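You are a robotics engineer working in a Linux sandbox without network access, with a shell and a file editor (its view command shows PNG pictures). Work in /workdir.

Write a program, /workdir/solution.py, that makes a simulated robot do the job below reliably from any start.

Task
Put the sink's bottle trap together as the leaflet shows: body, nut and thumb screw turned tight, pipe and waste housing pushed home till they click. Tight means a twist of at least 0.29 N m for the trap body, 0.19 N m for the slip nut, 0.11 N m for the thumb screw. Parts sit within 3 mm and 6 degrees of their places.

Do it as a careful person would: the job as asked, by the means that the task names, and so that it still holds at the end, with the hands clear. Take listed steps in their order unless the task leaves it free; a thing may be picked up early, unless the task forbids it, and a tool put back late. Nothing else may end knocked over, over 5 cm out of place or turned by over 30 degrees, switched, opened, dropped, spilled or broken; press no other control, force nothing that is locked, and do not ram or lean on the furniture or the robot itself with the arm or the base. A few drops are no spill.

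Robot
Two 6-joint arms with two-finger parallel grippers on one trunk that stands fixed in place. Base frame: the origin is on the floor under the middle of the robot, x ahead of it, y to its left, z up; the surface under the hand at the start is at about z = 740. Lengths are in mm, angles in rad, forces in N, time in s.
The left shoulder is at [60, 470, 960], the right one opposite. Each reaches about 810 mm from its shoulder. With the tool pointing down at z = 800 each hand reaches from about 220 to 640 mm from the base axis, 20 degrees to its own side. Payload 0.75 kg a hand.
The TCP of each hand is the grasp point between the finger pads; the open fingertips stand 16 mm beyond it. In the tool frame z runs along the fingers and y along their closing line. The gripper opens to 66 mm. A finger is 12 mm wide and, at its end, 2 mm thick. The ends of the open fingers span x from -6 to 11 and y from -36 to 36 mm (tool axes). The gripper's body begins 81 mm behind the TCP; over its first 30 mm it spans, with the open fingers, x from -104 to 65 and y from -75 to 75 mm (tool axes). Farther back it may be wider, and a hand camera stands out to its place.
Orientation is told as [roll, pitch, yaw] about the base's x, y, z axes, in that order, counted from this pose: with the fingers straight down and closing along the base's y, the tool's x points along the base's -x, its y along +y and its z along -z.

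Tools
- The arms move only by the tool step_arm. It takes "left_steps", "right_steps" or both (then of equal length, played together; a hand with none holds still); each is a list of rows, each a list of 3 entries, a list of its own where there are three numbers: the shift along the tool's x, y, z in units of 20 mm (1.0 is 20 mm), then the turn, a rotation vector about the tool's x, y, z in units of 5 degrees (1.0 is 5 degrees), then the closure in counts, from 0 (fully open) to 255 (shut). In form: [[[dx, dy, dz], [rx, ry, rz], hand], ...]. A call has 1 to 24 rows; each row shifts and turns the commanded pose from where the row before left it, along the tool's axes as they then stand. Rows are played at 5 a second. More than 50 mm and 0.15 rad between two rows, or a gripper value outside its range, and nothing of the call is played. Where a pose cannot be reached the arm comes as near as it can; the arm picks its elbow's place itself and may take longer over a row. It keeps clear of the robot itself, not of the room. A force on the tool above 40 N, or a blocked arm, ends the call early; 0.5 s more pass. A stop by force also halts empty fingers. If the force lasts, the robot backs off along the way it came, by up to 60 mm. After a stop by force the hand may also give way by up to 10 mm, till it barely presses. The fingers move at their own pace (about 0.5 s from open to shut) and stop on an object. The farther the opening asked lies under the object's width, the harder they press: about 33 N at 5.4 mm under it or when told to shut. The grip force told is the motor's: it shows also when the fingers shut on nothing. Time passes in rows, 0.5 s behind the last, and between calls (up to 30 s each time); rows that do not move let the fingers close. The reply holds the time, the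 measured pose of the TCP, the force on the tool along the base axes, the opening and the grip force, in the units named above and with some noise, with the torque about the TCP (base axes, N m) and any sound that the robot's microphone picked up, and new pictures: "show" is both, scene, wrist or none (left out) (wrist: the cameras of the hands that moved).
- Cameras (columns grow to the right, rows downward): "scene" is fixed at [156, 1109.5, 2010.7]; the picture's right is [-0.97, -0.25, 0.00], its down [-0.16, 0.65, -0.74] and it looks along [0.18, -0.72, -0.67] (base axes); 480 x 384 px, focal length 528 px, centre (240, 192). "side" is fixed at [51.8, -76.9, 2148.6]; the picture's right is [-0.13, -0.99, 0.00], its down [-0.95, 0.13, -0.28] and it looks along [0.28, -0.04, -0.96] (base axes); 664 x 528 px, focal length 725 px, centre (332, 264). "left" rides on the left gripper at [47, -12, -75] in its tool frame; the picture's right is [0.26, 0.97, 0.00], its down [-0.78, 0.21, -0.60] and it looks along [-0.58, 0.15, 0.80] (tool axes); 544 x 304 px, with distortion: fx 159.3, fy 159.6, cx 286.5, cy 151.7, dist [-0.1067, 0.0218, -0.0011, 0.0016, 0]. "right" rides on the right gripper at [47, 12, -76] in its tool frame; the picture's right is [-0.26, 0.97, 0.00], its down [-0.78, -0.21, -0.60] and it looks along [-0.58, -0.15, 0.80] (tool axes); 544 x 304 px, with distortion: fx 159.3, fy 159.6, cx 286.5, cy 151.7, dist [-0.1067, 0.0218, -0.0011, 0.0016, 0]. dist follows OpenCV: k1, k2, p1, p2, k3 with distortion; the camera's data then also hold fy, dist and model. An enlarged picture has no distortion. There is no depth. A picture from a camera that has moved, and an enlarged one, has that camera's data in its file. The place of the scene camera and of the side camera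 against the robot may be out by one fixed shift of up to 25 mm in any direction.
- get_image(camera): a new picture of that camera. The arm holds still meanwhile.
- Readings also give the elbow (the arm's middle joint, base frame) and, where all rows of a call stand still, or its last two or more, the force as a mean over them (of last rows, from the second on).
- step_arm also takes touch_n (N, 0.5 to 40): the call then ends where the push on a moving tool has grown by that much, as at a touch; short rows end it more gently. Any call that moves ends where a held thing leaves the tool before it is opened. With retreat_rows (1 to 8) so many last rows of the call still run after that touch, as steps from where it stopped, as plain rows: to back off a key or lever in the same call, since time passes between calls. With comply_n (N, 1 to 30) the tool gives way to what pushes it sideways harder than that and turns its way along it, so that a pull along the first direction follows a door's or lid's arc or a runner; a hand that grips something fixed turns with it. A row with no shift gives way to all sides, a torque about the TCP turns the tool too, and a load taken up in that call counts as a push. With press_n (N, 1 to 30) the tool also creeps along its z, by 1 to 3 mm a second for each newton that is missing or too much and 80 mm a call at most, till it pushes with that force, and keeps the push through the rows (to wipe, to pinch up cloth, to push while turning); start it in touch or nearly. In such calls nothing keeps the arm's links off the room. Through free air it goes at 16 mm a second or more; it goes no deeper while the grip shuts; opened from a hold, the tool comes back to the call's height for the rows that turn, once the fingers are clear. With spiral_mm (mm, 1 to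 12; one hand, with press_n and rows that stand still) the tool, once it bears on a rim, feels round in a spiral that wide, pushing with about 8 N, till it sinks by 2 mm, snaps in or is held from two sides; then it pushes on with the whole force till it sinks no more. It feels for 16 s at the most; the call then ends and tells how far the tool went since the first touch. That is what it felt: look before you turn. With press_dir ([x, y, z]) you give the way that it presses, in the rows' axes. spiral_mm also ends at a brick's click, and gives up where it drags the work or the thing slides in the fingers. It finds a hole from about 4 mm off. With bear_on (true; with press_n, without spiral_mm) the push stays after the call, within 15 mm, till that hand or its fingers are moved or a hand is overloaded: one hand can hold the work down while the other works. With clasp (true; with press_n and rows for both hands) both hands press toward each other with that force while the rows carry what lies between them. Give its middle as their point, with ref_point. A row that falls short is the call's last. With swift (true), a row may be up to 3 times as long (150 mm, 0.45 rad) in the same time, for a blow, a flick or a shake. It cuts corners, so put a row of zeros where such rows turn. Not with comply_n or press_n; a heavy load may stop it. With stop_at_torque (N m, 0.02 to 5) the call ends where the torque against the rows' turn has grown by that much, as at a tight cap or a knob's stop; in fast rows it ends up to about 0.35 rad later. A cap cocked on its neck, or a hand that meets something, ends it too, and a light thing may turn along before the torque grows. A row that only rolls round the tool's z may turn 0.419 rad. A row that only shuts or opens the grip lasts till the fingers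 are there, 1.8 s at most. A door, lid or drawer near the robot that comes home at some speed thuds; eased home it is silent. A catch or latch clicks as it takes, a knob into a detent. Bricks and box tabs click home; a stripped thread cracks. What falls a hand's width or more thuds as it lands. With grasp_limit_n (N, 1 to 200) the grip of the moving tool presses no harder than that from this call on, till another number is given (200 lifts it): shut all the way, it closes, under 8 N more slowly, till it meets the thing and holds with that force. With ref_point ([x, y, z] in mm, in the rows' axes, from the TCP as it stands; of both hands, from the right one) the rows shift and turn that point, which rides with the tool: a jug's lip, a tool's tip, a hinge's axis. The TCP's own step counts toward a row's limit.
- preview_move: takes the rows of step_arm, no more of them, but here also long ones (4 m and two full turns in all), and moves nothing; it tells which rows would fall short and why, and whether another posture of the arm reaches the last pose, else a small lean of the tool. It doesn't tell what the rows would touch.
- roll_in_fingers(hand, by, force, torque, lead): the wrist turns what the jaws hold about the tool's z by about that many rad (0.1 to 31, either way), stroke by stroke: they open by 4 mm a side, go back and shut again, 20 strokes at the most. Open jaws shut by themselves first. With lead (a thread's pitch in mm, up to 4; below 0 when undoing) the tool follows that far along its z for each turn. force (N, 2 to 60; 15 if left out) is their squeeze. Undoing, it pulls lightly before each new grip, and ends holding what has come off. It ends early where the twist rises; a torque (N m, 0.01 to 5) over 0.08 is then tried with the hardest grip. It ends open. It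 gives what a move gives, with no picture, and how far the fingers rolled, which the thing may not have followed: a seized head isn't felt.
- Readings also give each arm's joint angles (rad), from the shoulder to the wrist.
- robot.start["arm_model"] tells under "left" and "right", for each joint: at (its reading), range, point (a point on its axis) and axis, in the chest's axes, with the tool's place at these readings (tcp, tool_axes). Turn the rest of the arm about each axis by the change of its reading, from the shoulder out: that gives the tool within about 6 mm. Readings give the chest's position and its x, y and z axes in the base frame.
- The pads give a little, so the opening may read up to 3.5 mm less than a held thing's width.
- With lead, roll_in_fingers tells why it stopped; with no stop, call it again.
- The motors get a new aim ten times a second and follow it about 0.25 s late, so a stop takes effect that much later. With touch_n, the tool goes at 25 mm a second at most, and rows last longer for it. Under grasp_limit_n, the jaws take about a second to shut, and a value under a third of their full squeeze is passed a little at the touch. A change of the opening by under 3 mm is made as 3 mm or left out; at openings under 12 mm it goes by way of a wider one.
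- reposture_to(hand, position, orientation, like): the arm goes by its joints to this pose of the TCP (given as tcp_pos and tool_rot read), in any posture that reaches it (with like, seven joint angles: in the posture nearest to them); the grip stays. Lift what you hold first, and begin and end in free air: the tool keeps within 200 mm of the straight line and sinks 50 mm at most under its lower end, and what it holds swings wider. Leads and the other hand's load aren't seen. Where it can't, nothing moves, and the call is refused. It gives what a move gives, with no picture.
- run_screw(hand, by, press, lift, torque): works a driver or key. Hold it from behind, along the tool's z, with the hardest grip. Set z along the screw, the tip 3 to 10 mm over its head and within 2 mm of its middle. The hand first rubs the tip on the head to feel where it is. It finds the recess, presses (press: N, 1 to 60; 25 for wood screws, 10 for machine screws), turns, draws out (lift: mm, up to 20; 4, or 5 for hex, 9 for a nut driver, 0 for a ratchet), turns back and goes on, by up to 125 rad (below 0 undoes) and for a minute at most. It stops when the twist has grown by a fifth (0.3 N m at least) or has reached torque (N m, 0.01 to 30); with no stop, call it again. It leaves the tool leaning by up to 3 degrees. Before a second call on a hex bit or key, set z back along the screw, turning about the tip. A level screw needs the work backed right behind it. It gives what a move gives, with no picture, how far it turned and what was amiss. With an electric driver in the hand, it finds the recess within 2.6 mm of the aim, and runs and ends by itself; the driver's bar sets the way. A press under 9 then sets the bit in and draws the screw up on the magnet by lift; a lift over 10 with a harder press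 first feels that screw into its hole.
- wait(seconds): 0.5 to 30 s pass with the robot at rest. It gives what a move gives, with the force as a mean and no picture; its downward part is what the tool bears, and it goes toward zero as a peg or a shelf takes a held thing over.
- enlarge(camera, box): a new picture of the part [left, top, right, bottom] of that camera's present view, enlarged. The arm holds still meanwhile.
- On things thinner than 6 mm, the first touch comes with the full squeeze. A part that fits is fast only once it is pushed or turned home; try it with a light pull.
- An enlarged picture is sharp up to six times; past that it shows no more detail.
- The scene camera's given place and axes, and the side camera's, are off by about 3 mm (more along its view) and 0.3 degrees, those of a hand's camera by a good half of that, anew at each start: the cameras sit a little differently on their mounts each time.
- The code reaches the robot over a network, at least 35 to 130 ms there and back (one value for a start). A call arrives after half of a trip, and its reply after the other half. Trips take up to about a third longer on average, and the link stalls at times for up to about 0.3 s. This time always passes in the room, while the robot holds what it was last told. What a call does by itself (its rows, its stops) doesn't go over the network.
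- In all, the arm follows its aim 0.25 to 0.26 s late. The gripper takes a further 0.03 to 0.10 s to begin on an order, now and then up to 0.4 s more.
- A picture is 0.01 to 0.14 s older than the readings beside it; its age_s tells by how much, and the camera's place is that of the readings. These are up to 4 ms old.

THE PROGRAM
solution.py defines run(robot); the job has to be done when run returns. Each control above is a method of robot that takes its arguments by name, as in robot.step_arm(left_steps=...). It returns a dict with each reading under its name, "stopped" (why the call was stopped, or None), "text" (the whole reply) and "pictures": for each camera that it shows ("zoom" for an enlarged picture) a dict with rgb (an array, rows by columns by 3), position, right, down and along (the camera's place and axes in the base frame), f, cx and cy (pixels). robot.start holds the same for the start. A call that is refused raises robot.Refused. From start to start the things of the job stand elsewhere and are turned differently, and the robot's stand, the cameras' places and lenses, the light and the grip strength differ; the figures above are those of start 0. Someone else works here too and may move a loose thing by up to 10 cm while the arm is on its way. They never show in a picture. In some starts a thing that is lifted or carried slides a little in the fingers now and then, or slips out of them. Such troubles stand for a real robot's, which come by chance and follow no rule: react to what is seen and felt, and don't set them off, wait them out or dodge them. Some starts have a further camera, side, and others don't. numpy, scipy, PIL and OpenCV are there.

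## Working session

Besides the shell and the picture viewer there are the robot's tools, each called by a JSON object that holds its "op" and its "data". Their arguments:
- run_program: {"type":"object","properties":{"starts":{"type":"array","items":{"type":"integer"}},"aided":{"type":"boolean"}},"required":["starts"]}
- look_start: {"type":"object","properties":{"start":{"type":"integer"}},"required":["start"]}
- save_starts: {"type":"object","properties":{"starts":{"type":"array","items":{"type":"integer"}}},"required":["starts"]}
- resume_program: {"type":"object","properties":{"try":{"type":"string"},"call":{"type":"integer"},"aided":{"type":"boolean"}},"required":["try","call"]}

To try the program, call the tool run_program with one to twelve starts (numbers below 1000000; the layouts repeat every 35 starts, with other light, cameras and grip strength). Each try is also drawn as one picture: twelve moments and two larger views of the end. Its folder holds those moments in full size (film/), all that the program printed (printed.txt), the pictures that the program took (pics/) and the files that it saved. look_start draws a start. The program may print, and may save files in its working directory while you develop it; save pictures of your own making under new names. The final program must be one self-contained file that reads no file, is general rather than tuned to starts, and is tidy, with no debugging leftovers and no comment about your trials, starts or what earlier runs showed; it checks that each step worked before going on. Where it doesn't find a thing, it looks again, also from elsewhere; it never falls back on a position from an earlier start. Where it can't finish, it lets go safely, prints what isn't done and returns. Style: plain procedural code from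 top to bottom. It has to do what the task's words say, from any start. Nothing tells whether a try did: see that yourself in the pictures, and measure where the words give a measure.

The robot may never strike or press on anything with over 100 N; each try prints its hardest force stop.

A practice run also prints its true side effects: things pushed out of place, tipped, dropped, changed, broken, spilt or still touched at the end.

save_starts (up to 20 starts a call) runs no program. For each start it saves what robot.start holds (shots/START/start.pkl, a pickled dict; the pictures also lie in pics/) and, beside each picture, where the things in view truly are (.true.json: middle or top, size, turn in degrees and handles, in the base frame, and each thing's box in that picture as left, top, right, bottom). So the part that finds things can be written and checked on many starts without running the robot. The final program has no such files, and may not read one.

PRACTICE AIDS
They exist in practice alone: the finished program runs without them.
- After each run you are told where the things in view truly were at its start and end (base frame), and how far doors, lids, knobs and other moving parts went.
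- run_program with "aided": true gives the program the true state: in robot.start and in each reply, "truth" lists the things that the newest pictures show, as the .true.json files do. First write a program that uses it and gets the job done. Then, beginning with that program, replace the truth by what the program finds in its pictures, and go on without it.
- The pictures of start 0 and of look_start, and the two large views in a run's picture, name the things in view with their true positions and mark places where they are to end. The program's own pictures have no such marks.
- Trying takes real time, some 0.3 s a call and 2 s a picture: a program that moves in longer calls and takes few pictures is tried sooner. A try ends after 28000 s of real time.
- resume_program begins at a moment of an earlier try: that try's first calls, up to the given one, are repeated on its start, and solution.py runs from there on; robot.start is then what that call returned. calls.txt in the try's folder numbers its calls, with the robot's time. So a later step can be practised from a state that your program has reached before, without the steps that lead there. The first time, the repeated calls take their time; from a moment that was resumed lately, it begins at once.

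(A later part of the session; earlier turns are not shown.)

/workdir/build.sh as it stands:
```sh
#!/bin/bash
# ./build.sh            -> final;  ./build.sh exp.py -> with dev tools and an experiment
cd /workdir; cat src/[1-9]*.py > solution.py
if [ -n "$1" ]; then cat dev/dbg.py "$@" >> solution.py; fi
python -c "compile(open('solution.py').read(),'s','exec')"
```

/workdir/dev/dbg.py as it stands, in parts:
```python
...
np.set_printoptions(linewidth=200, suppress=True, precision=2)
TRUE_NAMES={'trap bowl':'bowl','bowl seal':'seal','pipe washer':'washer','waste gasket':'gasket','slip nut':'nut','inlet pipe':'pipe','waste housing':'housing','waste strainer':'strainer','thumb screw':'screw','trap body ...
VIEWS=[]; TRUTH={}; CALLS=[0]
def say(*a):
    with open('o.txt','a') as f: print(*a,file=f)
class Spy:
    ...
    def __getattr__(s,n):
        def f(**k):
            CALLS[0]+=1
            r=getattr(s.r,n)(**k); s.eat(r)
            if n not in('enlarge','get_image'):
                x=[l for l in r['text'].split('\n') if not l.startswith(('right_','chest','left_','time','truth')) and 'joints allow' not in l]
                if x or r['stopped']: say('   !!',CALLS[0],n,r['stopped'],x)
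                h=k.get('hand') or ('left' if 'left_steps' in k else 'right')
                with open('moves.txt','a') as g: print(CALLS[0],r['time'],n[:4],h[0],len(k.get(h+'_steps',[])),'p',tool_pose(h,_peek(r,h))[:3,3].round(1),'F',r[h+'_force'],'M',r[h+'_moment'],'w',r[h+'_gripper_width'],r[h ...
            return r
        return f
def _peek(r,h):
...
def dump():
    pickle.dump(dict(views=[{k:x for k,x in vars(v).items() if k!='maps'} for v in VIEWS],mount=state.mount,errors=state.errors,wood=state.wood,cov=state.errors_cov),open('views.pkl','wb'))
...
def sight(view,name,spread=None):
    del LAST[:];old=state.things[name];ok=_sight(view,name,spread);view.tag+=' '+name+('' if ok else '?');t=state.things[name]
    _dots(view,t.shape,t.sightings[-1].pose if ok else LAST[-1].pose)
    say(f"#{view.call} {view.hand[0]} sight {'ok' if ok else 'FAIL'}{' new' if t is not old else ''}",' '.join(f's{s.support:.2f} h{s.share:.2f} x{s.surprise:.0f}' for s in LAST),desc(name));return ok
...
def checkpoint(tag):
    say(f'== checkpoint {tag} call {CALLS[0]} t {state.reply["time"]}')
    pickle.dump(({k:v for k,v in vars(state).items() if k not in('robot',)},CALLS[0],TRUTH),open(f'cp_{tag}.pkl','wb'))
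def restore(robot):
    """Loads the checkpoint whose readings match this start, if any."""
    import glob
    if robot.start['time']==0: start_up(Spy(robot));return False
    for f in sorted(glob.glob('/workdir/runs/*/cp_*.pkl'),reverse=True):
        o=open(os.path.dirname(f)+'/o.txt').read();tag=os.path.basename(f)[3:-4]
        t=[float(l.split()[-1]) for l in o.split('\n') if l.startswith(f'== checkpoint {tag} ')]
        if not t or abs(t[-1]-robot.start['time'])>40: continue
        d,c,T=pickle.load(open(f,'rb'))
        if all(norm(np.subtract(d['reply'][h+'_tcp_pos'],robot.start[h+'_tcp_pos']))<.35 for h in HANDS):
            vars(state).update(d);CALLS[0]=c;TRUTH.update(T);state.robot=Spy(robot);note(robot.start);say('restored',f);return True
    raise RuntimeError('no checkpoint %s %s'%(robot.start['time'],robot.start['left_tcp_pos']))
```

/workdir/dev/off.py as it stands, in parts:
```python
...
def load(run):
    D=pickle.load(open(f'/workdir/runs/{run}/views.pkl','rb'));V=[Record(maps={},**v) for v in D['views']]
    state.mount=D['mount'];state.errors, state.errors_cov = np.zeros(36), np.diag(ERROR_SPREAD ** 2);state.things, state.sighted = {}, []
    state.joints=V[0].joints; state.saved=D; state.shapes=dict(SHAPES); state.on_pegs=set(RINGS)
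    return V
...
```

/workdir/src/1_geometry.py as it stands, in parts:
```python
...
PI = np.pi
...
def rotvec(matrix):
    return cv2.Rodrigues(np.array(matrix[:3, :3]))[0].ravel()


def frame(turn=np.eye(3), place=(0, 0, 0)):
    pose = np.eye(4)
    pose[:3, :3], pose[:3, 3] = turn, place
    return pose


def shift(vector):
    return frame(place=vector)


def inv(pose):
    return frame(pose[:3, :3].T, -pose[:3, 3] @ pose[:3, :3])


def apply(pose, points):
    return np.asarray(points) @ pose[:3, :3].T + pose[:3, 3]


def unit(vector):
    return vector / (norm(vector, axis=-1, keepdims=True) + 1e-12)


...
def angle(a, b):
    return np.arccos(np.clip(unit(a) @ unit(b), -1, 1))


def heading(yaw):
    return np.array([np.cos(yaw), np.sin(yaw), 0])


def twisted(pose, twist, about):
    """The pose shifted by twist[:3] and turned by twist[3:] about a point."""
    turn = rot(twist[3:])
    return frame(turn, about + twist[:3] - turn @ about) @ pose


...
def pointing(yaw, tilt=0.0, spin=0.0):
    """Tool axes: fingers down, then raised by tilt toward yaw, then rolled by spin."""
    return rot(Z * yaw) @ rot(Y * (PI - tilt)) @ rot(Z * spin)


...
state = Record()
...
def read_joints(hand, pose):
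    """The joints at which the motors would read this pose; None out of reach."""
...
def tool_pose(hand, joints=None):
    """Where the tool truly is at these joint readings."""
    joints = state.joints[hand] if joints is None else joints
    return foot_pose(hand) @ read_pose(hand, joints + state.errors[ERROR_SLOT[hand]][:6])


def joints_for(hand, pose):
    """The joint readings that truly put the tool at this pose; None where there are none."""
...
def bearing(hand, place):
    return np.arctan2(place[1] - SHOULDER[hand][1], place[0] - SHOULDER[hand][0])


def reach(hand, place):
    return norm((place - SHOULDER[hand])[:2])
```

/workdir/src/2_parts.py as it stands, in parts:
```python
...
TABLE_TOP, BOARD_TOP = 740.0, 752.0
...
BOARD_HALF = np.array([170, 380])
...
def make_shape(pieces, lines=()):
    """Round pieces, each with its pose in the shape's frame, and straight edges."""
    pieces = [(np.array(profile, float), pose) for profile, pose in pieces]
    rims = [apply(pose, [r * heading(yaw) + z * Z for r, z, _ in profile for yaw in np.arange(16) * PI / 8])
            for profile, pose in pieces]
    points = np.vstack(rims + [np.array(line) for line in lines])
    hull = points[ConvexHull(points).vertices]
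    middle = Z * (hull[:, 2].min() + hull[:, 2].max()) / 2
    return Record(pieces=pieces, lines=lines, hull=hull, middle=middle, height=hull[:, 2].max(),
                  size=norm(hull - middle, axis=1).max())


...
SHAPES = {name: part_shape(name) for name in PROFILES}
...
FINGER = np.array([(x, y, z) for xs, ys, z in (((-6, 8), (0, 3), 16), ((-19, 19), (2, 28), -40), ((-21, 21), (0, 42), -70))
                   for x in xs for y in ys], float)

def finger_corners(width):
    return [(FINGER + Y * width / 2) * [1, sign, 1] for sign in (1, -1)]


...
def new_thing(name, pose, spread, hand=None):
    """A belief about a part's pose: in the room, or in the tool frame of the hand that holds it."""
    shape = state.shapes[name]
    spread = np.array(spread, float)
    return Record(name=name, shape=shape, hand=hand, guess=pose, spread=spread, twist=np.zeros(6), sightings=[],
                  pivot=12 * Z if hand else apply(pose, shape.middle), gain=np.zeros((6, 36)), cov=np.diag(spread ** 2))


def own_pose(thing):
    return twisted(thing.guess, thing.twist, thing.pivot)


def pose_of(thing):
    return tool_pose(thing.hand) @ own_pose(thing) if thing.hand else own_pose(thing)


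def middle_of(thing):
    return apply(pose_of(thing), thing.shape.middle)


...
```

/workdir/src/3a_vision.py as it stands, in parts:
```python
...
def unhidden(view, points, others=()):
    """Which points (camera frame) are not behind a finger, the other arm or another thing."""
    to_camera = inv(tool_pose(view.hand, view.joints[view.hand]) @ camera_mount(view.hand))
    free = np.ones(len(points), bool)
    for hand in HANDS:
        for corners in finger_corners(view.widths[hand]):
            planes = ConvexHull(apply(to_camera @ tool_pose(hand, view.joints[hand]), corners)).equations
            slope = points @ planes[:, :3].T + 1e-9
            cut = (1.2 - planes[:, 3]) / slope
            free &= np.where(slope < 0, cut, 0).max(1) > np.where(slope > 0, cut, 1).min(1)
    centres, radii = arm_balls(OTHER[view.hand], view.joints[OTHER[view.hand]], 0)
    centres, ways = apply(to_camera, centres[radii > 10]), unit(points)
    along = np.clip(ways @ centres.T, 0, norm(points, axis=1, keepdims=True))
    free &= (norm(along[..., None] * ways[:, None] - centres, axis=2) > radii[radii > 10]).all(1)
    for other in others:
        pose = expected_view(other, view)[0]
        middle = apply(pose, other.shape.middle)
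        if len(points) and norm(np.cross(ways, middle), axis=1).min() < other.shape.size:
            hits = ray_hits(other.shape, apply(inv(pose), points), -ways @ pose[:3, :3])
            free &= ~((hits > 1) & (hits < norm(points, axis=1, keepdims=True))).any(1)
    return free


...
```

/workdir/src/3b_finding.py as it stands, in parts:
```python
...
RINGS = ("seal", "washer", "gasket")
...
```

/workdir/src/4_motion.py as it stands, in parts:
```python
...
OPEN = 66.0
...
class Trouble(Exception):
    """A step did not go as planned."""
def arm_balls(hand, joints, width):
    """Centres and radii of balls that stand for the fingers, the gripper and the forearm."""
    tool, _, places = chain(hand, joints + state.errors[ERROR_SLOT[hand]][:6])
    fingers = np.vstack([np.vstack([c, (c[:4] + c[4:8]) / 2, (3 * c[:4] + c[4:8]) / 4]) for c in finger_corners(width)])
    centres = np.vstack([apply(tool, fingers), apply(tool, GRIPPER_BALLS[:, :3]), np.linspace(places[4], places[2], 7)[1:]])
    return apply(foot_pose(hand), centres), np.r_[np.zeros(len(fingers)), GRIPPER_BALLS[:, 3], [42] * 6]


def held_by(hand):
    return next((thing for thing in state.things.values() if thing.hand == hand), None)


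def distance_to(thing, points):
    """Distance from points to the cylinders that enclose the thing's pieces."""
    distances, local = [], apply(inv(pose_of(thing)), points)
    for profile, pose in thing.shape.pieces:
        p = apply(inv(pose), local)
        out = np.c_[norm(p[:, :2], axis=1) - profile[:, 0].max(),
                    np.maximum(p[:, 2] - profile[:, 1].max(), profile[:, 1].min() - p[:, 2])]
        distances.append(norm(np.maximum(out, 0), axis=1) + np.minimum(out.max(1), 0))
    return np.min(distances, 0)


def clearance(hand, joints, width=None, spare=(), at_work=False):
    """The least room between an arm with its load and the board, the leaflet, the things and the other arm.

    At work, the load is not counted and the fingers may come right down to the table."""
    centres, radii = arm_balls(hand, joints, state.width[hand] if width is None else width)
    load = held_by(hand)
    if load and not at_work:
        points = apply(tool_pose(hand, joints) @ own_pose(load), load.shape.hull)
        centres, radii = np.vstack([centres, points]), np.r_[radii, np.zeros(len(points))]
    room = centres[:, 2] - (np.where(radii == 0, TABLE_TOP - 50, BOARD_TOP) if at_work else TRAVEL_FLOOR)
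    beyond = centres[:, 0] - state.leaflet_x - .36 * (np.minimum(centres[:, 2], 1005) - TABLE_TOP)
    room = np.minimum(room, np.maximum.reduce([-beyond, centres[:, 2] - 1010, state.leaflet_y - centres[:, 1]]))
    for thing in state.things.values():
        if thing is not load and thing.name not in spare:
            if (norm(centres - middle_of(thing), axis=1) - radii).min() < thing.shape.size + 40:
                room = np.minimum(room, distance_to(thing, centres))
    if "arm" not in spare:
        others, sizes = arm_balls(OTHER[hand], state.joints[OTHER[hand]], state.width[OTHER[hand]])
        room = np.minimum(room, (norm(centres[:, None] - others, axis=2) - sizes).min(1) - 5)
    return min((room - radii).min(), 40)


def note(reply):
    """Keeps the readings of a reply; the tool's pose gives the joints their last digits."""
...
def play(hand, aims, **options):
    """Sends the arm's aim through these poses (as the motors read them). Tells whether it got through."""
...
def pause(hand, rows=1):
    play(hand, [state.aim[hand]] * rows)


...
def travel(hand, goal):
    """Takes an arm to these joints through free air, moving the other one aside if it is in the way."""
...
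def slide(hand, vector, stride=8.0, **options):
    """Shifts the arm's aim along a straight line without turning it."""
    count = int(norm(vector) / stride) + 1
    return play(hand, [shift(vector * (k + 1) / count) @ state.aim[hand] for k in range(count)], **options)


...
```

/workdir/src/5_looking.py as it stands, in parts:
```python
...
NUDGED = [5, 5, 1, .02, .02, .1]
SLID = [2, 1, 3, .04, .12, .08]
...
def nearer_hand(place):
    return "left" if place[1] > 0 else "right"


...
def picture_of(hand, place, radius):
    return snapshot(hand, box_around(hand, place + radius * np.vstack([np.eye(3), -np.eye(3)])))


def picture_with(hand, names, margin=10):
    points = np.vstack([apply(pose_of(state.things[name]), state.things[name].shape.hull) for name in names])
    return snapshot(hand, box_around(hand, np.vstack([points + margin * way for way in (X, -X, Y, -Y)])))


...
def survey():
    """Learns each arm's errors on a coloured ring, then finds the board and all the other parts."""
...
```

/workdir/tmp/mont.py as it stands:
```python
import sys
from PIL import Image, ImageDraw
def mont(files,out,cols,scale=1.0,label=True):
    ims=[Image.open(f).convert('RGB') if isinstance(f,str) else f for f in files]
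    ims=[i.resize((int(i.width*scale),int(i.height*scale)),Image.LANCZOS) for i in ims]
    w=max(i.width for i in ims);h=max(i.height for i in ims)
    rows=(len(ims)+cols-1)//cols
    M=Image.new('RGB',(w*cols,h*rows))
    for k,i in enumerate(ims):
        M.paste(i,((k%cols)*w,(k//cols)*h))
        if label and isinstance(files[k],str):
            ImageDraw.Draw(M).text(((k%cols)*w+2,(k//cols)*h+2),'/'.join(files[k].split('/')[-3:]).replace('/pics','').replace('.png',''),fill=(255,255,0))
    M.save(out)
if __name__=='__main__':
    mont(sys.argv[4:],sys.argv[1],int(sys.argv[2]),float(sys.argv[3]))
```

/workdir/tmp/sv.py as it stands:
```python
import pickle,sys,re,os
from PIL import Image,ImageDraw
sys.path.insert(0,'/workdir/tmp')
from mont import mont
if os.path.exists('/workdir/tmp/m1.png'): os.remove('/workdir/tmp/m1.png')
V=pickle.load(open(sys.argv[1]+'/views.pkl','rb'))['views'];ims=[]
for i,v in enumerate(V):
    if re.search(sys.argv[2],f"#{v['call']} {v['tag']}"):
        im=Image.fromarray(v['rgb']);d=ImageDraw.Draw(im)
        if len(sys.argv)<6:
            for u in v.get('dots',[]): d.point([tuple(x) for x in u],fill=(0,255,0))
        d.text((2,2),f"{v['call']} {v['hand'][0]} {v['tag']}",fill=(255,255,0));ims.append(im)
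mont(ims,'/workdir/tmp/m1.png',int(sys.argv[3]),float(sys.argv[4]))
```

```bash
cd /workdir && export OMP_NUM_THREADS=1 && python - <<'E'
s=open('src/2_parts.py').read()
s=s.replace('''    return Record(pieces=pieces, lines=lines, hull=hull, middle=middle, height=hull[:, 2].max(),
''','''    drums = [(inv(pose), np.array([(max(a[0], b[0]), a[1], b[1]) for a, b in zip(profile, profile[1:]) if b[1] > a[1]]))
             for profile, pose in pieces]
    return Record(pieces=pieces, lines=lines, hull=hull, drums=drums, middle=middle, height=hull[:, 2].max(),
''')
s=s.replace('''def finger_corners(width):
    return [(FINGER + Y * width / 2) * [1, sign, 1] for sign in (1, -1)]
''','''def finger_points(width):
    """Points on the outside of each finger, the closer together the nearer its tip."""
    rims = [np.vstack([rim, (rim[:2] + rim[2:]) / 2]) for rim in FINGER.reshape(3, 4, 3)]
    points = np.vstack([rims[0] + (rims[1] - rims[0]) * part for part in (0, .07, .15, .25, .35, .5, .7, 1)] + rims[2:])
    return [(points + Y * width / 2) * [1, sign, 1] for sign in (1, -1)]
''')
open('src/2_parts.py','w').write(s)
s=open('src/3a_vision.py').read()
s=s.replace('finger_corners','finger_points')
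open('src/3a_vision.py','w').write(s)
s=open('src/4_motion.py').read()
s=s.replace("np.vstack([np.vstack([c, (c[:4] + c[4:8]) / 2, (3 * c[:4] + c[4:8]) / 4]) for c in finger_corners(width)])","np.vstack(finger_points(width))")
i=s.index('def distance_to');j=s.index('def clearance')
s=s[:i]+'''def distance_to(thing, points):
    """Distance from points to the drums that enclose the thing."""
    distances, local = [], apply(inv(pose_of(thing)), points)
    for to_piece, drums in thing.shape.drums:
        x, y, z = apply(to_piece, local).T[:, :, None]
        out = np.array([np.hypot(x, y) - drums[:, 0], np.maximum(z - drums[:, 2], drums[:, 1] - z)])
        distances.append(norm(np.maximum(out, 0), axis=0) + np.minimum(out.max(0), 0))
    return np.hstack(distances).min(1)


'''+s[j:]
open('src/4_motion.py','w').write(s)
E
cat > src/6_handling.py <<'E'
# ---------------------------------------------------------------- steering

HOVER = 65.0


def push_on(hand, way=-Z):
    return -np.dot(state.reply[hand + "_force"], way)


def approach_way(tool):
    """As near straight down as the fingers can go without moving along their closing line."""
    return unit(tool[2, 1] * tool[:3, 1] - Z)


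def come_over(hand, goal, height=HOVER):
    """Brings the tool over a pose and some way down, which takes up the joints' slack, and sets it straight."""
    way = approach_way(goal)
    joints = joints_for(hand, shift(-height * way) @ goal)
    if joints is None:
        raise Trouble(f"the {hand} arm cannot reach its place")
    travel(hand, joints)
    slide(hand, 22 * way)
    straighten(hand, goal)


def straighten(hand, goal):
    for _ in range(2):
        tool, way = tool_pose(hand), approach_way(goal)
        miss, turn = goal[:3, 3] - tool[:3, 3], rotvec(goal @ inv(tool))
        aside = miss - (miss @ way) * way
        if norm(turn) > .009 or norm(aside) > 3:
            aim = state.aim[hand]
            play(hand, [twisted(aim, np.r_[aside + 3 * way, turn] * part, aim[:3, 3]) for part in (.4, .7, 1)])


def steer(hand, tip, target, way=-Z, bear=5):
    """Brings a point of the tool to a target in short steps, correcting sideways no faster than keeps
    the joints sliding one way. Tells whether it got there before something pushed back by `bear` N."""
    pushes = [push_on(hand, way)]
    for _ in range(70):
        miss = target - apply(tool_pose(hand), tip)
        if miss @ way < .6:
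            return True
        step = np.clip(.25 * miss @ way, min(1.5, miss @ way), 8)
        across = heading(state.joints[hand][0] + PI / 2)
        aside = miss - (miss @ way) * way
        sideways = aside @ across
        outward = aside - sideways * across
        correction = outward * min(.7, .28 * step / (norm(outward) + 1e-6)) + .5 * sideways * across * (abs(sideways) > .3)
        if not slide(hand, step * way + correction, 10) or push_on(hand, way) > np.median(pushes) + bear:
            return False
        pushes.append(push_on(hand, way))
    return False


def back_off(hand, distance=HOVER + 10):
    """Draws the tool back the way it came, as far as the arm reaches."""
    tool = tool_pose(hand)
    while distance > 15 and joints_for(hand, shift(-approach_way(tool) * (distance - 12)) @ tool) is None:
        distance -= 5
    slide(hand, -approach_way(tool) * distance)


# ---------------------------------------------------------------- grips

FINGERTIP = 16.0
# Where a part is held: piece, height on its axis, radius there, and how far the fingertips reach past.
HOLDS = {"bowl": [(0, 38.5, 24.3, 4), (0, 28.5, 29, 8)], "seal": [(0, 1.5, 28.5, 1.5)],
         "body": [(0, 71, 23.1, 7), (0, 8, 28.5, 9), (1, 44, 16.1, 7)], "washer": [(0, 4, 20.5, 2)],
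         "nut": [(0, 10, 27.5, 8)], "pipe": [(0, 78.5, 16, 6), (0, 45, 16, 9), (0, 20, 16, 9)],
         "housing": [(0, 31.5, 28.5, 9)], "gasket": [(0, 2, 28.5, 2.5)], "strainer": [(0, 10.3, 29, 4)],
         "screw": [(0, 31, 12, 7)]}
SQUEEZE = {"seal": 2, "washer": 2, "gasket": 2, "strainer": 15}


def grips(name, pitches):
    """Ways to hold a part across a diameter, the fingers pitched by these angles from its axis."""
    thing, found = state.things[name], []
    pose = pose_of(thing)
    for rank, (piece, height, radius, bite) in enumerate(state.holds[name]):
        place = thing.shape.pieces[piece][1] @ shift(Z * height)
        up = (pose @ place)[2]
        for spin, pitch in itertools.product(np.arctan2(up[1], up[0]) + np.arange(24) * PI / 12, pitches):
            grip = place @ frame(pointing(spin, pitch)) @ shift([-1, 0, bite - FINGERTIP])
            tool = pose @ grip
            tilt, slant = angle(tool[:3, 2], -Z), abs(tool[2, 1])
            if tilt < 1.1 and slant < .51:
                found.append(Record(pose=grip, width=2 * radius, opening=min(OPEN, 2 * radius + 18), bite=bite, pitch=pitch,
                                    cost=.3 * rank + tilt ** 2 + 2 * slant + .4 * pitch ** 2))
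    return found


def room_for(hand, tool, opening, name):
    """How easily the tool can come down to this pose at a part: a cost, or None if it cannot."""
    path = [joints_for(hand, shift(-height * approach_way(tool)) @ tool) for height in (0, HOVER / 2, HOVER + 5)]
    if any(joints is None or joints[4] < .45 or joints[2] < .45 or abs(joints[5]) > 2.9 for joints in path):
        return None
    room = min(clearance(hand, joints, opening, [name, name + " peg", "arm"], True) for joints in path)
    return 2 / room + .03 * path[0][5] ** 2 + .1 / path[0][4] if room > 2.5 else None


def usable_grips(hand, name, pitches):
    """The grips that this hand can take on the part as it lies, the easiest first."""
    thing, usable = state.things[name], []
    for grip in grips(name, pitches):
        tool = pose_of(thing) @ grip.pose
        fingers = apply(tool, np.vstack(finger_points(grip.width + 1) + finger_points(grip.opening)))
        ground = np.where((np.abs(apply(inv(state.board), fingers)[:, :2]) < BOARD_HALF + 4).all(1), BOARD_TOP, TABLE_TOP)
        if (fingers[:, 2] - ground).min() > (-1 if name in RINGS else 1.5) and distance_to(thing, fingers).min() > 0:
            cost = room_for(hand, tool, grip.opening, name)
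            if cost is not None:
                grip.cost += cost
                usable.append(grip)
    return sorted(usable, key=lambda grip: grip.cost)


def set_fingers(hand, opening, force=200):
    state.opening[hand] = opening
    play(hand, [state.aim[hand]] * 3, grasp_limit_n=force)


class Lost(Trouble):
    """A part is not where it was believed to be."""

    def __init__(self, name):
        super().__init__(f"the {name} is not where it was")
        self.name = name


def check(hand, name, spread):
    """Looks at a thing from where the hand is, and raises Lost if it is not within spread of its place."""
    if not any(sight(picture_with(hand, [name], margin), name, spread) for margin in (10, 25)):
        raise Lost(name)


def pick(hand, name, grip):
    pad = Z * (FINGERTIP - grip.bite)
    state.opening[hand] = grip.opening
    come_over(hand, pose_of(state.things[name]) @ grip.pose)
    for short in (22, 0):
        check(hand, name, NUDGED)
        goal = pose_of(state.things[name]) @ grip.pose
        steer(hand, pad, apply(goal, pad) - short * approach_way(goal), approach_way(goal))
    if norm(apply(goal, pad) - apply(tool_pose(hand), pad)) > 5:
        back_off(hand)
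        raise Trouble(f"the fingers did not get round the {name}")
    set_fingers(hand, max(grip.width - 12, 0), SQUEEZE.get(name, 200))
    state.things[name] = new_thing(name, inv(tool_pose(hand)) @ pose_of(state.things[name]), SLID, hand)
    state.on_pegs.discard(name)
    state.grip = grip
    back_off(hand)
    check(hand, name, SLID)


def let_go(hand):
    thing = held_by(hand)
    pose = pose_of(thing)
    set_fingers(hand, state.grip.opening)
    state.things[thing.name] = new_thing(thing.name, pose, [2, 2, 2, .04, .04, .05])


def put_down(hand, name, pose):
    come_over(hand, pose @ inv(own_pose(state.things[name])))
    check(hand, name, SLID)
    held = own_pose(state.things[name])
    goal = pose @ inv(held)
    straighten(hand, goal)
    steer(hand, held[:3, 3], pose[:3, 3] - Z, bear=3)
    let_go(hand)
    back_off(hand)
    check(hand, name, NUDGED)


def free_spots(name, cost):
    """Places on the board with room for this part and the fingers round it, the cheapest first."""
    grid = [(x, y, 0) for x in np.arange(-130, 131, 10) for y in np.arange(-330, 331, 15)]
    spots = apply(state.board, grid)
    room = np.min([distance_to(thing, spots + Z * height) for thing in state.things.values() if thing.name != name
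                   for height in (12, 30)], 0) - state.shapes[name].size
    costs = [cost(spot) + 2 * max(0, 25 - gap) if gap > 6 else np.inf for spot, gap in zip(spots, room)]
    chosen = []
    for index in np.argsort(costs):
        if np.isfinite(costs[index]) and len(chosen) < 6 and all(norm(spots[index] - spot) > 35 for spot in chosen):
            chosen.append(spots[index])
    return chosen


def move_part(hand, name, pitches, goals):
    """Takes a part to one of these poses, turned about the vertical as suits the arm. Tells whether there is a way."""
    for grip in usable_grips(hand, name, pitches)[:12]:
        for goal in goals:
            middle = apply(goal, state.shapes[name].middle)
            poses = [twisted(goal, np.r_[0, 0, 0, Z * yaw], middle) for yaw in np.arange(18) * PI / 9]
            costs = [room_for(hand, pose @ grip.pose, grip.opening, name) or np.inf for pose in poses]
            if min(costs) < np.inf:
                pick(hand, name, grip)
                put_down(hand, name, poses[np.argmin(costs)])
                return True
    return False


E
cat >> dev/dbg.py <<'E'
_steer=steer
def steer(hand,tip,target,*a,**k):
    c=CALLS[0];ok=_steer(hand,tip,target,*a,**k);m=apply(tool_pose(hand),tip)-target;q=state.joints[hand][0]
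    say(f'#{CALLS[0]} {hand[0]} steer {CALLS[0]-c} steps {"ok" if ok else "HIT"} rad {m@heading(q):.1f} tan {m@heading(q+PI/2):.1f} z {m[2]:.1f} F {state.reply[hand+"_force"]} reach {reach(hand,target):.0f}');return ok
_pick=pick
def pick(hand,name,grip):
    T=pose_of(state.things[name])@grip.pose;say(f'#{CALLS[0]} PICK {name} {hand} w {grip.width} pitch {np.degrees(grip.pitch):.0f} tilt {np.degrees(angle(T[:3,2],-Z)):.0f} slant {T[2,1]:.2f} cost {grip.cost:.2f}')
    _pick(hand,name,grip);say('   width',state.width[hand],state.reply[hand+'_grip_force'])
def photo(hand,P,rad,tag):
    v=picture_of(hand,P,rad);v.tag=tag;return v
E
cat > dev/e2.py <<'E'
def run(robot):
    try:
        if not restore(robot): survey();pause('left');checkpoint('survey')
        state.holds=dict(HOLDS);state.shapes=dict(SHAPES)
        for t in list(state.things.values())+state.sighted: t.shape=SHAPES[t.name]
        spots=free_spots('bowl',lambda p:max(reach('left',p),reach('right',p),540)+.1*abs(p[0]-state.board[0,3]))
        say(spots)
        h=nearer_hand(middle_of(state.things['bowl']))
        say(move_part(h,'bowl',np.radians([0,15,-15,30,-30,45,-45]),[shift(p) for p in spots]))
        pause('left');checkpoint('bowl')
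        pick('left','seal',usable_grips('left','seal',[0])[0])
        pause('left');checkpoint('sealheld')
    except Exception: say(traceback.format_exc());print('EXC')
    finally: dump()
E
./build.sh dev/e2.py; tail -3 runs/015_start0/calls.txt | cut -c1-200
```

```text
87 194.4 s step_arm
88 194.4 s enlarge
89 195.3 s step_arm
```

{"op": "resume_program", "data": {"try": "015_start0", "call": 89}}

```text
start 0: the program crashed; ended at 195 s after 0 calls; force stops 0; side effects: none; picture: runs/016_start0/film.png
truly, at the start (base frame, mm): trap bowl middle [441.0, -137.0, 773.0], turned -108.0 degrees; bowl seal middle [396.0, -16.0, 763.0], turned -90.0 degrees; pipe washer middle [396.0, 74.0, 765.0], turned -90.0 degrees; waste gasket middle [397.0, -276.0, 764.0], turned -90.0 degrees; waste strainer middle [350.0, -445.0, 758.0], turned -138.0 degrees; trap body middle [540.0, -26.0, 777.0], turned 26.0 degrees; slip nut middle [563.0, 165.0, 761.0], turned 123.0 degrees; inlet pipe middle [547.0, -156.0, 770.0], turned 149.0 degrees; waste housing middle [552.0, -381.0, 771.0], turned 104.0 degrees; thumb screw middle [532.0, -473.0, 764.0], turned -20.0 degrees; trap board middle [456.0, -146.0, 754.0], turned -90.0 degrees
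truly, at the end (base frame, mm): trap bowl middle [441.0, -137.0, 773.0], turned -108.0 degrees; bowl seal middle [396.0, -16.0, 763.0], turned -90.0 degrees; pipe washer middle [396.0, 74.0, 765.0], turned -90.0 degrees; waste gasket middle [397.0, -276.0, 764.0], turned -90.0 degrees; waste strainer middle [350.0, -445.0, 758.0], turned -138.0 degrees; trap body middle [540.0, -26.0, 777.0], turned 26.0 degrees; slip nut middle [563.0, 165.0, 761.0], turned 123.0 degrees; inlet pipe middle [547.0, -156.0, 770.0], turned 149.0 degrees; waste housing middle [552.0, -381.0, 771.0], turned 104.0 degrees; thumb screw middle [532.0, -473.0, 764.0], turned -20.0 degrees; trap board middle [456.0, -146.0, 754.0], turned -90.0 degrees
EXC
Traceback (most recent call last):
  File "solution.py", line 1416, in run
    finally: dump()
             ~~~~^^
  File "solution.py", line 1347, in dump
    pickle.dump(dict(views=[{k:x for k,x in vars(v).items() if k!='maps'} for v in VIEWS],mount=state.mount,errors=state.errors,wood=state.wood,cov=state.errors_cov),open('views.pkl','wb'))
                                                                                                ^^^^^^^^^^^
AttributeError: 'types.SimpleNamespace' object has no attribute 'mount'
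```

```bash
cd /workdir && tail -4 runs/016_start0/o.txt; python -c "
import pickle;d=pickle.load(open('runs/015_start0/cp_survey.pkl','rb'))[0]['reply'];print(d['left_tcp_pos'],d['right_tcp_pos'],d['time'])"
```

```text
  File "solution.py", line 1392, in restore
    raise RuntimeError('no checkpoint %s %s'%(robot.start['time'],robot.start['left_tcp_pos']))
RuntimeError: no checkpoint 195.3 [381.7, -133.9, 869.9]

[382.0, -134.0, 870.1] [536.6, -333.6, 859.1] 195.3
```

```bash
cd /workdir && sed -i 's/)<.35 for h in HANDS/)<.9 for h in HANDS/' dev/dbg.py && ./build.sh dev/e2.py
```

```text
(no output)
```

{"op": "resume_program", "data": {"try": "015_start0", "call": 89}}

```text
start 0: the program ran to its end; ended at 279 s after 75 calls; force stops 0; side effects: none; picture: runs/017_start0/film.png
truly, at the start (base frame, mm): trap bowl middle [441.0, -137.0, 773.0], turned -108.0 degrees; bowl seal middle [396.0, -16.0, 763.0], turned -90.0 degrees; pipe washer middle [396.0, 74.0, 765.0], turned -90.0 degrees; waste gasket middle [397.0, -276.0, 764.0], turned -90.0 degrees; waste strainer middle [350.0, -445.0, 758.0], turned -138.0 degrees; trap body middle [540.0, -26.0, 777.0], turned 26.0 degrees; slip nut middle [563.0, 165.0, 761.0], turned 123.0 degrees; inlet pipe middle [547.0, -156.0, 770.0], turned 149.0 degrees; waste housing middle [552.0, -381.0, 771.0], turned 104.0 degrees; thumb screw middle [532.0, -473.0, 764.0], turned -20.0 degrees; trap board middle [456.0, -146.0, 754.0], turned -90.0 degrees
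truly, at the end (base frame, mm): trap bowl middle [325.0, 3.0, 773.0], turned -128.0 degrees; bowl seal middle [396.0, -12.0, 761.0], turned -96.0 degrees; pipe washer middle [396.0, 74.0, 765.0], turned -90.0 degrees; waste gasket middle [397.0, -276.0, 764.0], turned -90.0 degrees; waste strainer middle [350.0, -445.0, 758.0], turned -138.0 degrees; trap body middle [540.0, -26.0, 777.0], turned 26.0 degrees; slip nut middle [563.0, 165.0, 761.0], turned 123.0 degrees; inlet pipe middle [547.0, -156.0, 770.0], turned 149.0 degrees; waste housing middle [552.0, -381.0, 771.0], turned 104.0 degrees; thumb screw middle [533.0, -473.0, 764.0], turned -20.0 degrees; trap board middle [456.0, -146.0, 754.0], turned -90.0 degrees; trap leaflet middle [819.0, 33.0, 873.0], turned -102.0 degrees
EXC
```

```bash
cd /workdir && cat runs/017_start0/o.txt
```

```text
restored /workdir/runs/015_start0/cp_survey.pkl
[array([324.36,   1.87, 752.  ]), array([324.48,  46.87, 752.  ]), array([324.25, -43.13, 752.  ]), array([324.14, -88.13, 752.  ]), array([324.59,  91.87, 752.  ]), array([454.44,  31.54, 752.  ])]
#89 PICK bowl right w 48.6 pitch 0 tilt 0 slant -0.00 cost 0.15
#95 r sight ok s0.78 h1.00 x0 s0.78 h1.00 x0 bowl at [ 439.3 -139.3  752.4] tilt 0.1
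#103 r steer 8 steps ok rad -0.9 tan 0.4 z -0.8 F [-1.7, -2.1, 2.8] reach 504
#104 r sight ok s0.78 h1.00 x0 s0.78 h1.00 x0 bowl at [ 439.3 -139.3  752.4] tilt 0.1
#114 r steer 10 steps ok rad 1.0 tan 0.8 z -0.5 F [0.6, 0.2, 3.3] reach 504
#117 r sight ok s0.76 h0.81 x0 s0.76 h0.81 x0 bowl at [ 430.9 -145.2  810.3] tilt 1.9 in hand [ 1.5 -0.4 49.6] axis [  0.6  -0.4 -57.3]
   width 46.5 33.8
#122 r sight ok s0.77 h0.81 x0 s0.77 h0.81 x0 bowl at [324.2   2.1 788.5] tilt 0.3 in hand [ 1.5 -0.5 49.6] axis [  0.6  -0.3 -57.3]
#133 r steer 11 steps HIT rad -0.5 tan 0.6 z 2.0 F [-4.1, -7.1, 6.4] reach 541
#136 r sight ok s0.78 h1.00 x0 s0.78 h1.00 x0 bowl at [323.8   1.7 753.1] tilt 0.1
True
== checkpoint bowl call 137 t 247.5
#137 PICK seal left w 57.0 pitch 0 tilt 0 slant 0.00 cost 0.14
#142 l sight ok s0.82 h1.00 x1 s0.82 h1.00 x0 seal at [394.5 -17.9 761.7] tilt 0.1
#150 l steer 8 steps ok rad 0.2 tan 0.4 z -0.1 F [-9.5, 15.2, 0.6] reach 592
#151 l sight ok s0.81 h1.00 x1 s0.81 h1.00 x0 seal at [394.4 -17.9 761.7] tilt 0.1
#160 l steer 9 steps ok rad 0.5 tan -0.6 z -0.6 F [1.6, -2.8, 1.4] reach 592
   !! 162 step_arm stopped in row 6 (left hand): the held thing left the tool; the commanded pose is now the measured one ['stopped in row 6 (left hand): the held thing left the tool; the commanded pose is now the measured one']
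#163 l sight FAIL s0.84 h0.86 x89 s0.84 h0.86 x89 seal at [392.9 -14.8 785.4] tilt 1.1 in hand [-0.1 -0.3 15. ] axis [  0.8   0.4 -57.3]
#164 l sight FAIL s0.84 h0.83 x83 s0.84 h0.83 x83 seal at [392.9 -14.8 785.2] tilt 1.1 in hand [-0.1 -0.3 15. ] axis [  0.8   0.4 -57.3]
Traceback (most recent call last):
  File "solution.py", line 1413, in run
    pick('left','seal',usable_grips('left','seal',[0])[0])
    ~~~~^^^^^^^^^^^^^^^^^^^^^^^^^^^^^^^^^^^^^^^^^^^^^^^^^^
  File "solution.py", line 1400, in pick
    _pick(hand,name,grip);say('   width',state.width[hand],state.reply[hand+'_grip_force'])
    ~~~~~^^^^^^^^^^^^^^^^
  File "solution.py", line 1269, in pick
    check(hand, name, SLID)
    ~~~~~^^^^^^^^^^^^^^^^^^
  File "solution.py", line 1250, in check
    raise Lost(name)
<run_path>.Lost: the seal is not where it was
```

```bash
cd /workdir && awk '$1>=122 && $1<=135 || $1>=152' runs/017_start0/moves.txt | cut -c1-170; python tmp/sv.py runs/017_start0 '#(104|117|151|163|164) ' 3 0.85
```

```text
123 234.8 step r 1 p [325.8   4.6 831.3] F [1.4, 0.5, 3.9] M [-0.09, 0.0, -0.07] w 46.5 32.6 q6 0.641   
124 235.5 step r 1 p [324.9   3.  823.4] F [1.7, 1.8, 2.7] M [-0.06, 0.0, -0.01] w 46.5 32.9 q6 0.641   
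125 236.3 step r 1 p [325.5   4.  817.4] F [1.3, 1.5, 2.9] M [-0.07, 0.01, -0.05] w 46.5 33.1 q6 0.641   
126 237.1 step r 1 p [325.4   3.8 813.3] F [0.7, 1.4, 2.1] M [-0.09, 0.03, -0.08] w 46.5 32.9 q6 0.641   
127 237.8 step r 1 p [325.2   3.5 810.5] F [1.9, 1.4, 3.5] M [-0.1, -0.02, -0.04] w 46.5 33.3 q6 0.641   
128 238.6 step r 1 p [325.2   3.5 806.7] F [1.0, 1.0, 2.4] M [-0.11, 0.03, -0.05] w 46.5 32.7 q6 0.641   
129 239.4 step r 1 p [325.3   3.7 805.8] F [2.4, 1.6, 1.9] M [-0.05, -0.01, -0.07] w 46.5 33.5 q6 0.639   
130 240.2 step r 1 p [325.    3.2 803.7] F [-0.4, -0.8, 1.8] M [-0.13, 0.01, -0.07] w 46.5 33.1 q6 0.637   
131 241.0 step r 1 p [325.2   3.4 802.6] F [-1.8, -1.3, 4.5] M [-0.06, 0.04, -0.08] w 46.5 32.9 q6 0.637   
132 241.7 step r 1 p [325.2   3.4 802.6] F [-4.6, -7.8, 5.4] M [-0.1, -0.03, -0.09] w 46.5 33.2 q6 0.637   
133 242.5 step r 1 p [325.2   3.4 802.6] F [-4.1, -7.1, 6.4] M [-0.08, 0.02, -0.11] w 46.5 32.4 q6 0.637   
134 243.9 step r 3 p [324.2   1.7 796.1] F [-4.5, -8.0, 1.5] M [0.01, 0.07, -0.01] w 66.0 0.0 q6 0.637 {'grasp_limit_n': 200}  
135 246.4 step r 10 p [322.6  -1.1 854. ] F [0.0, -0.9, -4.3] M [0.07, -0.05, -0.01] w 66.0 0.0 q6 0.637   
152 267.9 step l 1 p [395.9 -20.3 796.7] F [2.4, -1.9, 1.8] M [0.06, 0.03, -0.1] w 66.0 0.0 q6 0.401   
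153 268.7 step l 1 p [394.4 -18.1 788. ] F [3.3, -5.4, 0.6] M [0.09, 0.02, -0.11] w 66.0 0.0 q6 0.401   
154 269.5 step l 1 p [394.4 -18.  787.1] F [-8.2, 12.2, 1.2] M [0.03, 0.04, -0.06] w 66.0 0.2 q6 0.401   
155 270.3 step l 1 p [394.8 -18.6 785.3] F [-10.9, 14.6, 0.9] M [-0.06, -0.1, -0.07] w 66.0 0.1 q6 0.401   
156 271.0 step l 1 p [394.9 -18.7 784.1] F [-7.8, 11.8, 2.4] M [0.05, 0.0, -0.05] w 66.0 0.1 q6 0.401   
157 272.0 step l 1 p [395.1 -19.  780.9] F [3.6, -4.5, 1.9] M [0.06, 0.04, -0.08] w 66.0 0.1 q6 0.401   
158 272.8 step l 1 p [395.  -18.8 780. ] F [-1.7, 3.9, 1.3] M [0.05, -0.03, -0.02] w 66.0 0.0 q6 0.401   
159 273.5 step l 1 p [395.1 -18.9 780. ] F [-1.4, 3.3, 2.8] M [0.05, 0.03, -0.02] w 66.0 0.1 q6 0.401   
160 274.4 step l 1 p [395.3 -19.3 777.3] F [1.6, -2.8, 1.4] M [0.05, 0.01, -0.05] w 66.0 0.0 q6 0.401   
161 276.9 step l 3 p [394.7 -17.6 776.4] F [-8.6, 12.9, 1.7] M [-0.06, -0.04, 0.04] w 56.0 3.7 q6 0.401 {'grasp_limit_n': 2}  
162 278.9 step l 9 p [392.8 -15.1 800.1] F [4.1, -6.4, 0.9] M [0.08, 0.0, 0.03] w 44.8 0.0 q6 0.401  stopped in row 6 (left hand): the held thing left the tool; the comma
```

View /workdir/tmp/m1.png

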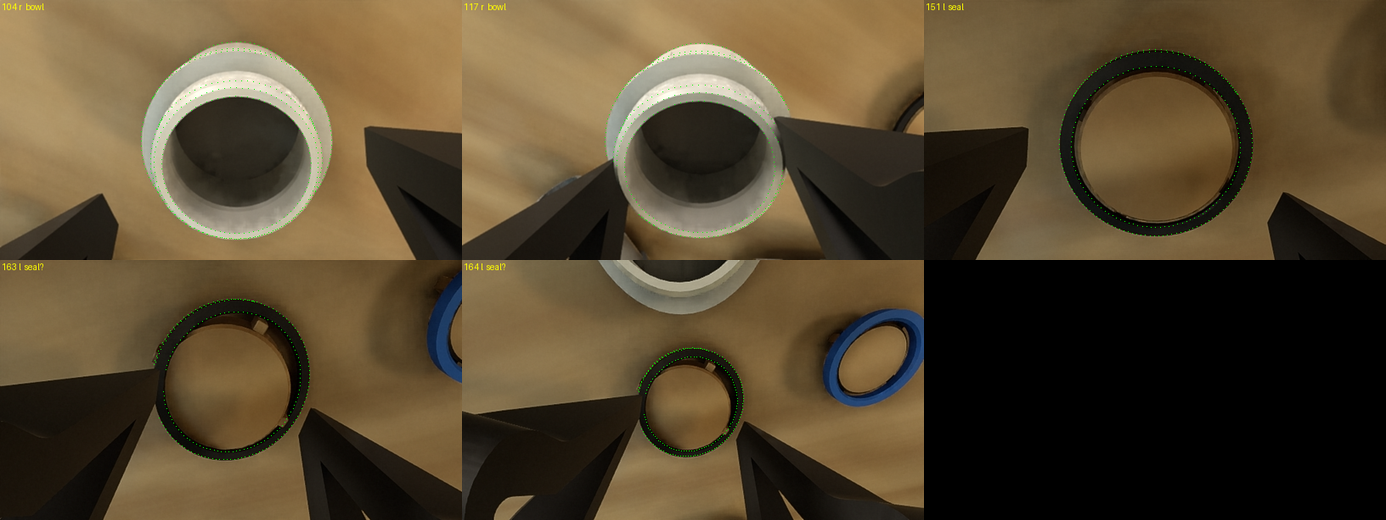

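```bash
cd /workdir && python - <<'E'
s=open('dev/dbg.py').read()
i=s.index("                with open('moves.txt'");j=s.index("            return r\n")
s=s[:i]+'''                note(r);q=state.joints[h];c=read_joints(h,state.aim[h]);p=tool_pose(h)[:3,3];F=np.array(r[h+'_force']);b=bearing(h,p)
                with open('moves.txt','a') as g: print(CALLS[0],n[:4] if n!='step_arm' else '',h[0],len(k.get(h+'_steps',[])),f'r{reach(h,p):.1f} t{b*550:.1f} z{p[2]:.1f} F {F@heading(b):.0f} {F@heading(b+PI/2):.0f} {F[2]:.1f} Mz',r[h+'_moment'][2],'w',r[h+'_gripper_width'],r[h+'_grip_force'],f'q6 {q[5]:.2f} lag',*((q-c)*1e3).round().astype(int) if c is not None else '',*[f'{a}={b}' for a,b in k.items() if 'steps' not in a],x or '',file=g)
'''+s[j:]
open('dev/dbg.py','w').write(s)
E
cat > dev/e2.py <<'E'
def run(robot):
    try:
        restore(robot);hand='left';name='seal'
        state.holds['seal']=[(0,1.5,28.5,3.5)]
        grip=usable_grips('left','seal',[0])[0]
        pad = Z * (FINGERTIP - grip.bite)
        come_over(hand, pose_of(state.things[name]) @ grip.pose)
        for short in (22, 0):
            check(hand, name, NUDGED)
            goal = pose_of(state.things[name]) @ grip.pose
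            steer(hand, pad, apply(goal, pad) - short * approach_way(goal), approach_way(goal))
        for i in range(3): pause(hand)
        for f in(2,6,15,200,4):
            set_fingers(hand,40,f);sight(picture_with(hand,[name]),name,NUDGED)
        for i in range(8): slide(hand,Z*4)
        picture_with(hand,[name],25)
    except Exception: say(traceback.format_exc());print('EXC')
    finally: dump()
E
./build.sh dev/e2.py; head -2 runs/017_start0/calls.txt; grep -n '247.5' runs/017_start0/calls.txt
```

```text
1 4.4 s step_arm
2 6.8 s step_arm
137:137 247.5 s step_arm
```

{"op": "resume_program", "data": {"try": "017_start0", "call": 137}}

```text
start 0: the program ran to its end; ended at 295 s after 48 calls; force stops 0; side effects: tp seal is still touched; picture: runs/018_start0/film.png
truly, at the start (base frame, mm): trap bowl middle [441.0, -137.0, 773.0], turned -108.0 degrees; bowl seal middle [396.0, -16.0, 763.0], turned -90.0 degrees; pipe washer middle [396.0, 74.0, 765.0], turned -90.0 degrees; waste gasket middle [397.0, -276.0, 764.0], turned -90.0 degrees; waste strainer middle [350.0, -445.0, 758.0], turned -138.0 degrees; trap body middle [540.0, -26.0, 777.0], turned 26.0 degrees; slip nut middle [563.0, 165.0, 761.0], turned 123.0 degrees; inlet pipe middle [547.0, -156.0, 770.0], turned 149.0 degrees; waste housing middle [552.0, -381.0, 771.0], turned 104.0 degrees; thumb screw middle [532.0, -473.0, 764.0], turned -20.0 degrees; trap board middle [456.0, -146.0, 754.0], turned -90.0 degrees
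truly, at the end (base frame, mm): trap bowl middle [325.0, 3.0, 773.0], turned -128.0 degrees; bowl seal middle [398.0, -14.0, 763.0], turned -88.0 degrees; pipe washer middle [396.0, 74.0, 765.0], turned -90.0 degrees; waste gasket middle [397.0, -276.0, 764.0], turned -90.0 degrees; waste strainer middle [350.0, -445.0, 758.0], turned -138.0 degrees; trap body middle [541.0, -25.0, 777.0], turned 26.0 degrees; slip nut middle [563.0, 165.0, 761.0], turned 123.0 degrees; inlet pipe middle [547.0, -156.0, 770.0], turned 149.0 degrees; waste housing middle [552.0, -381.0, 771.0], turned 104.0 degrees; thumb screw middle [533.0, -473.0, 764.0], turned -20.0 degrees; trap board middle [456.0, -146.0, 754.0], turned -90.0 degrees; trap leaflet middle [819.0, 33.0, 873.0], turned -102.0 degrees
```

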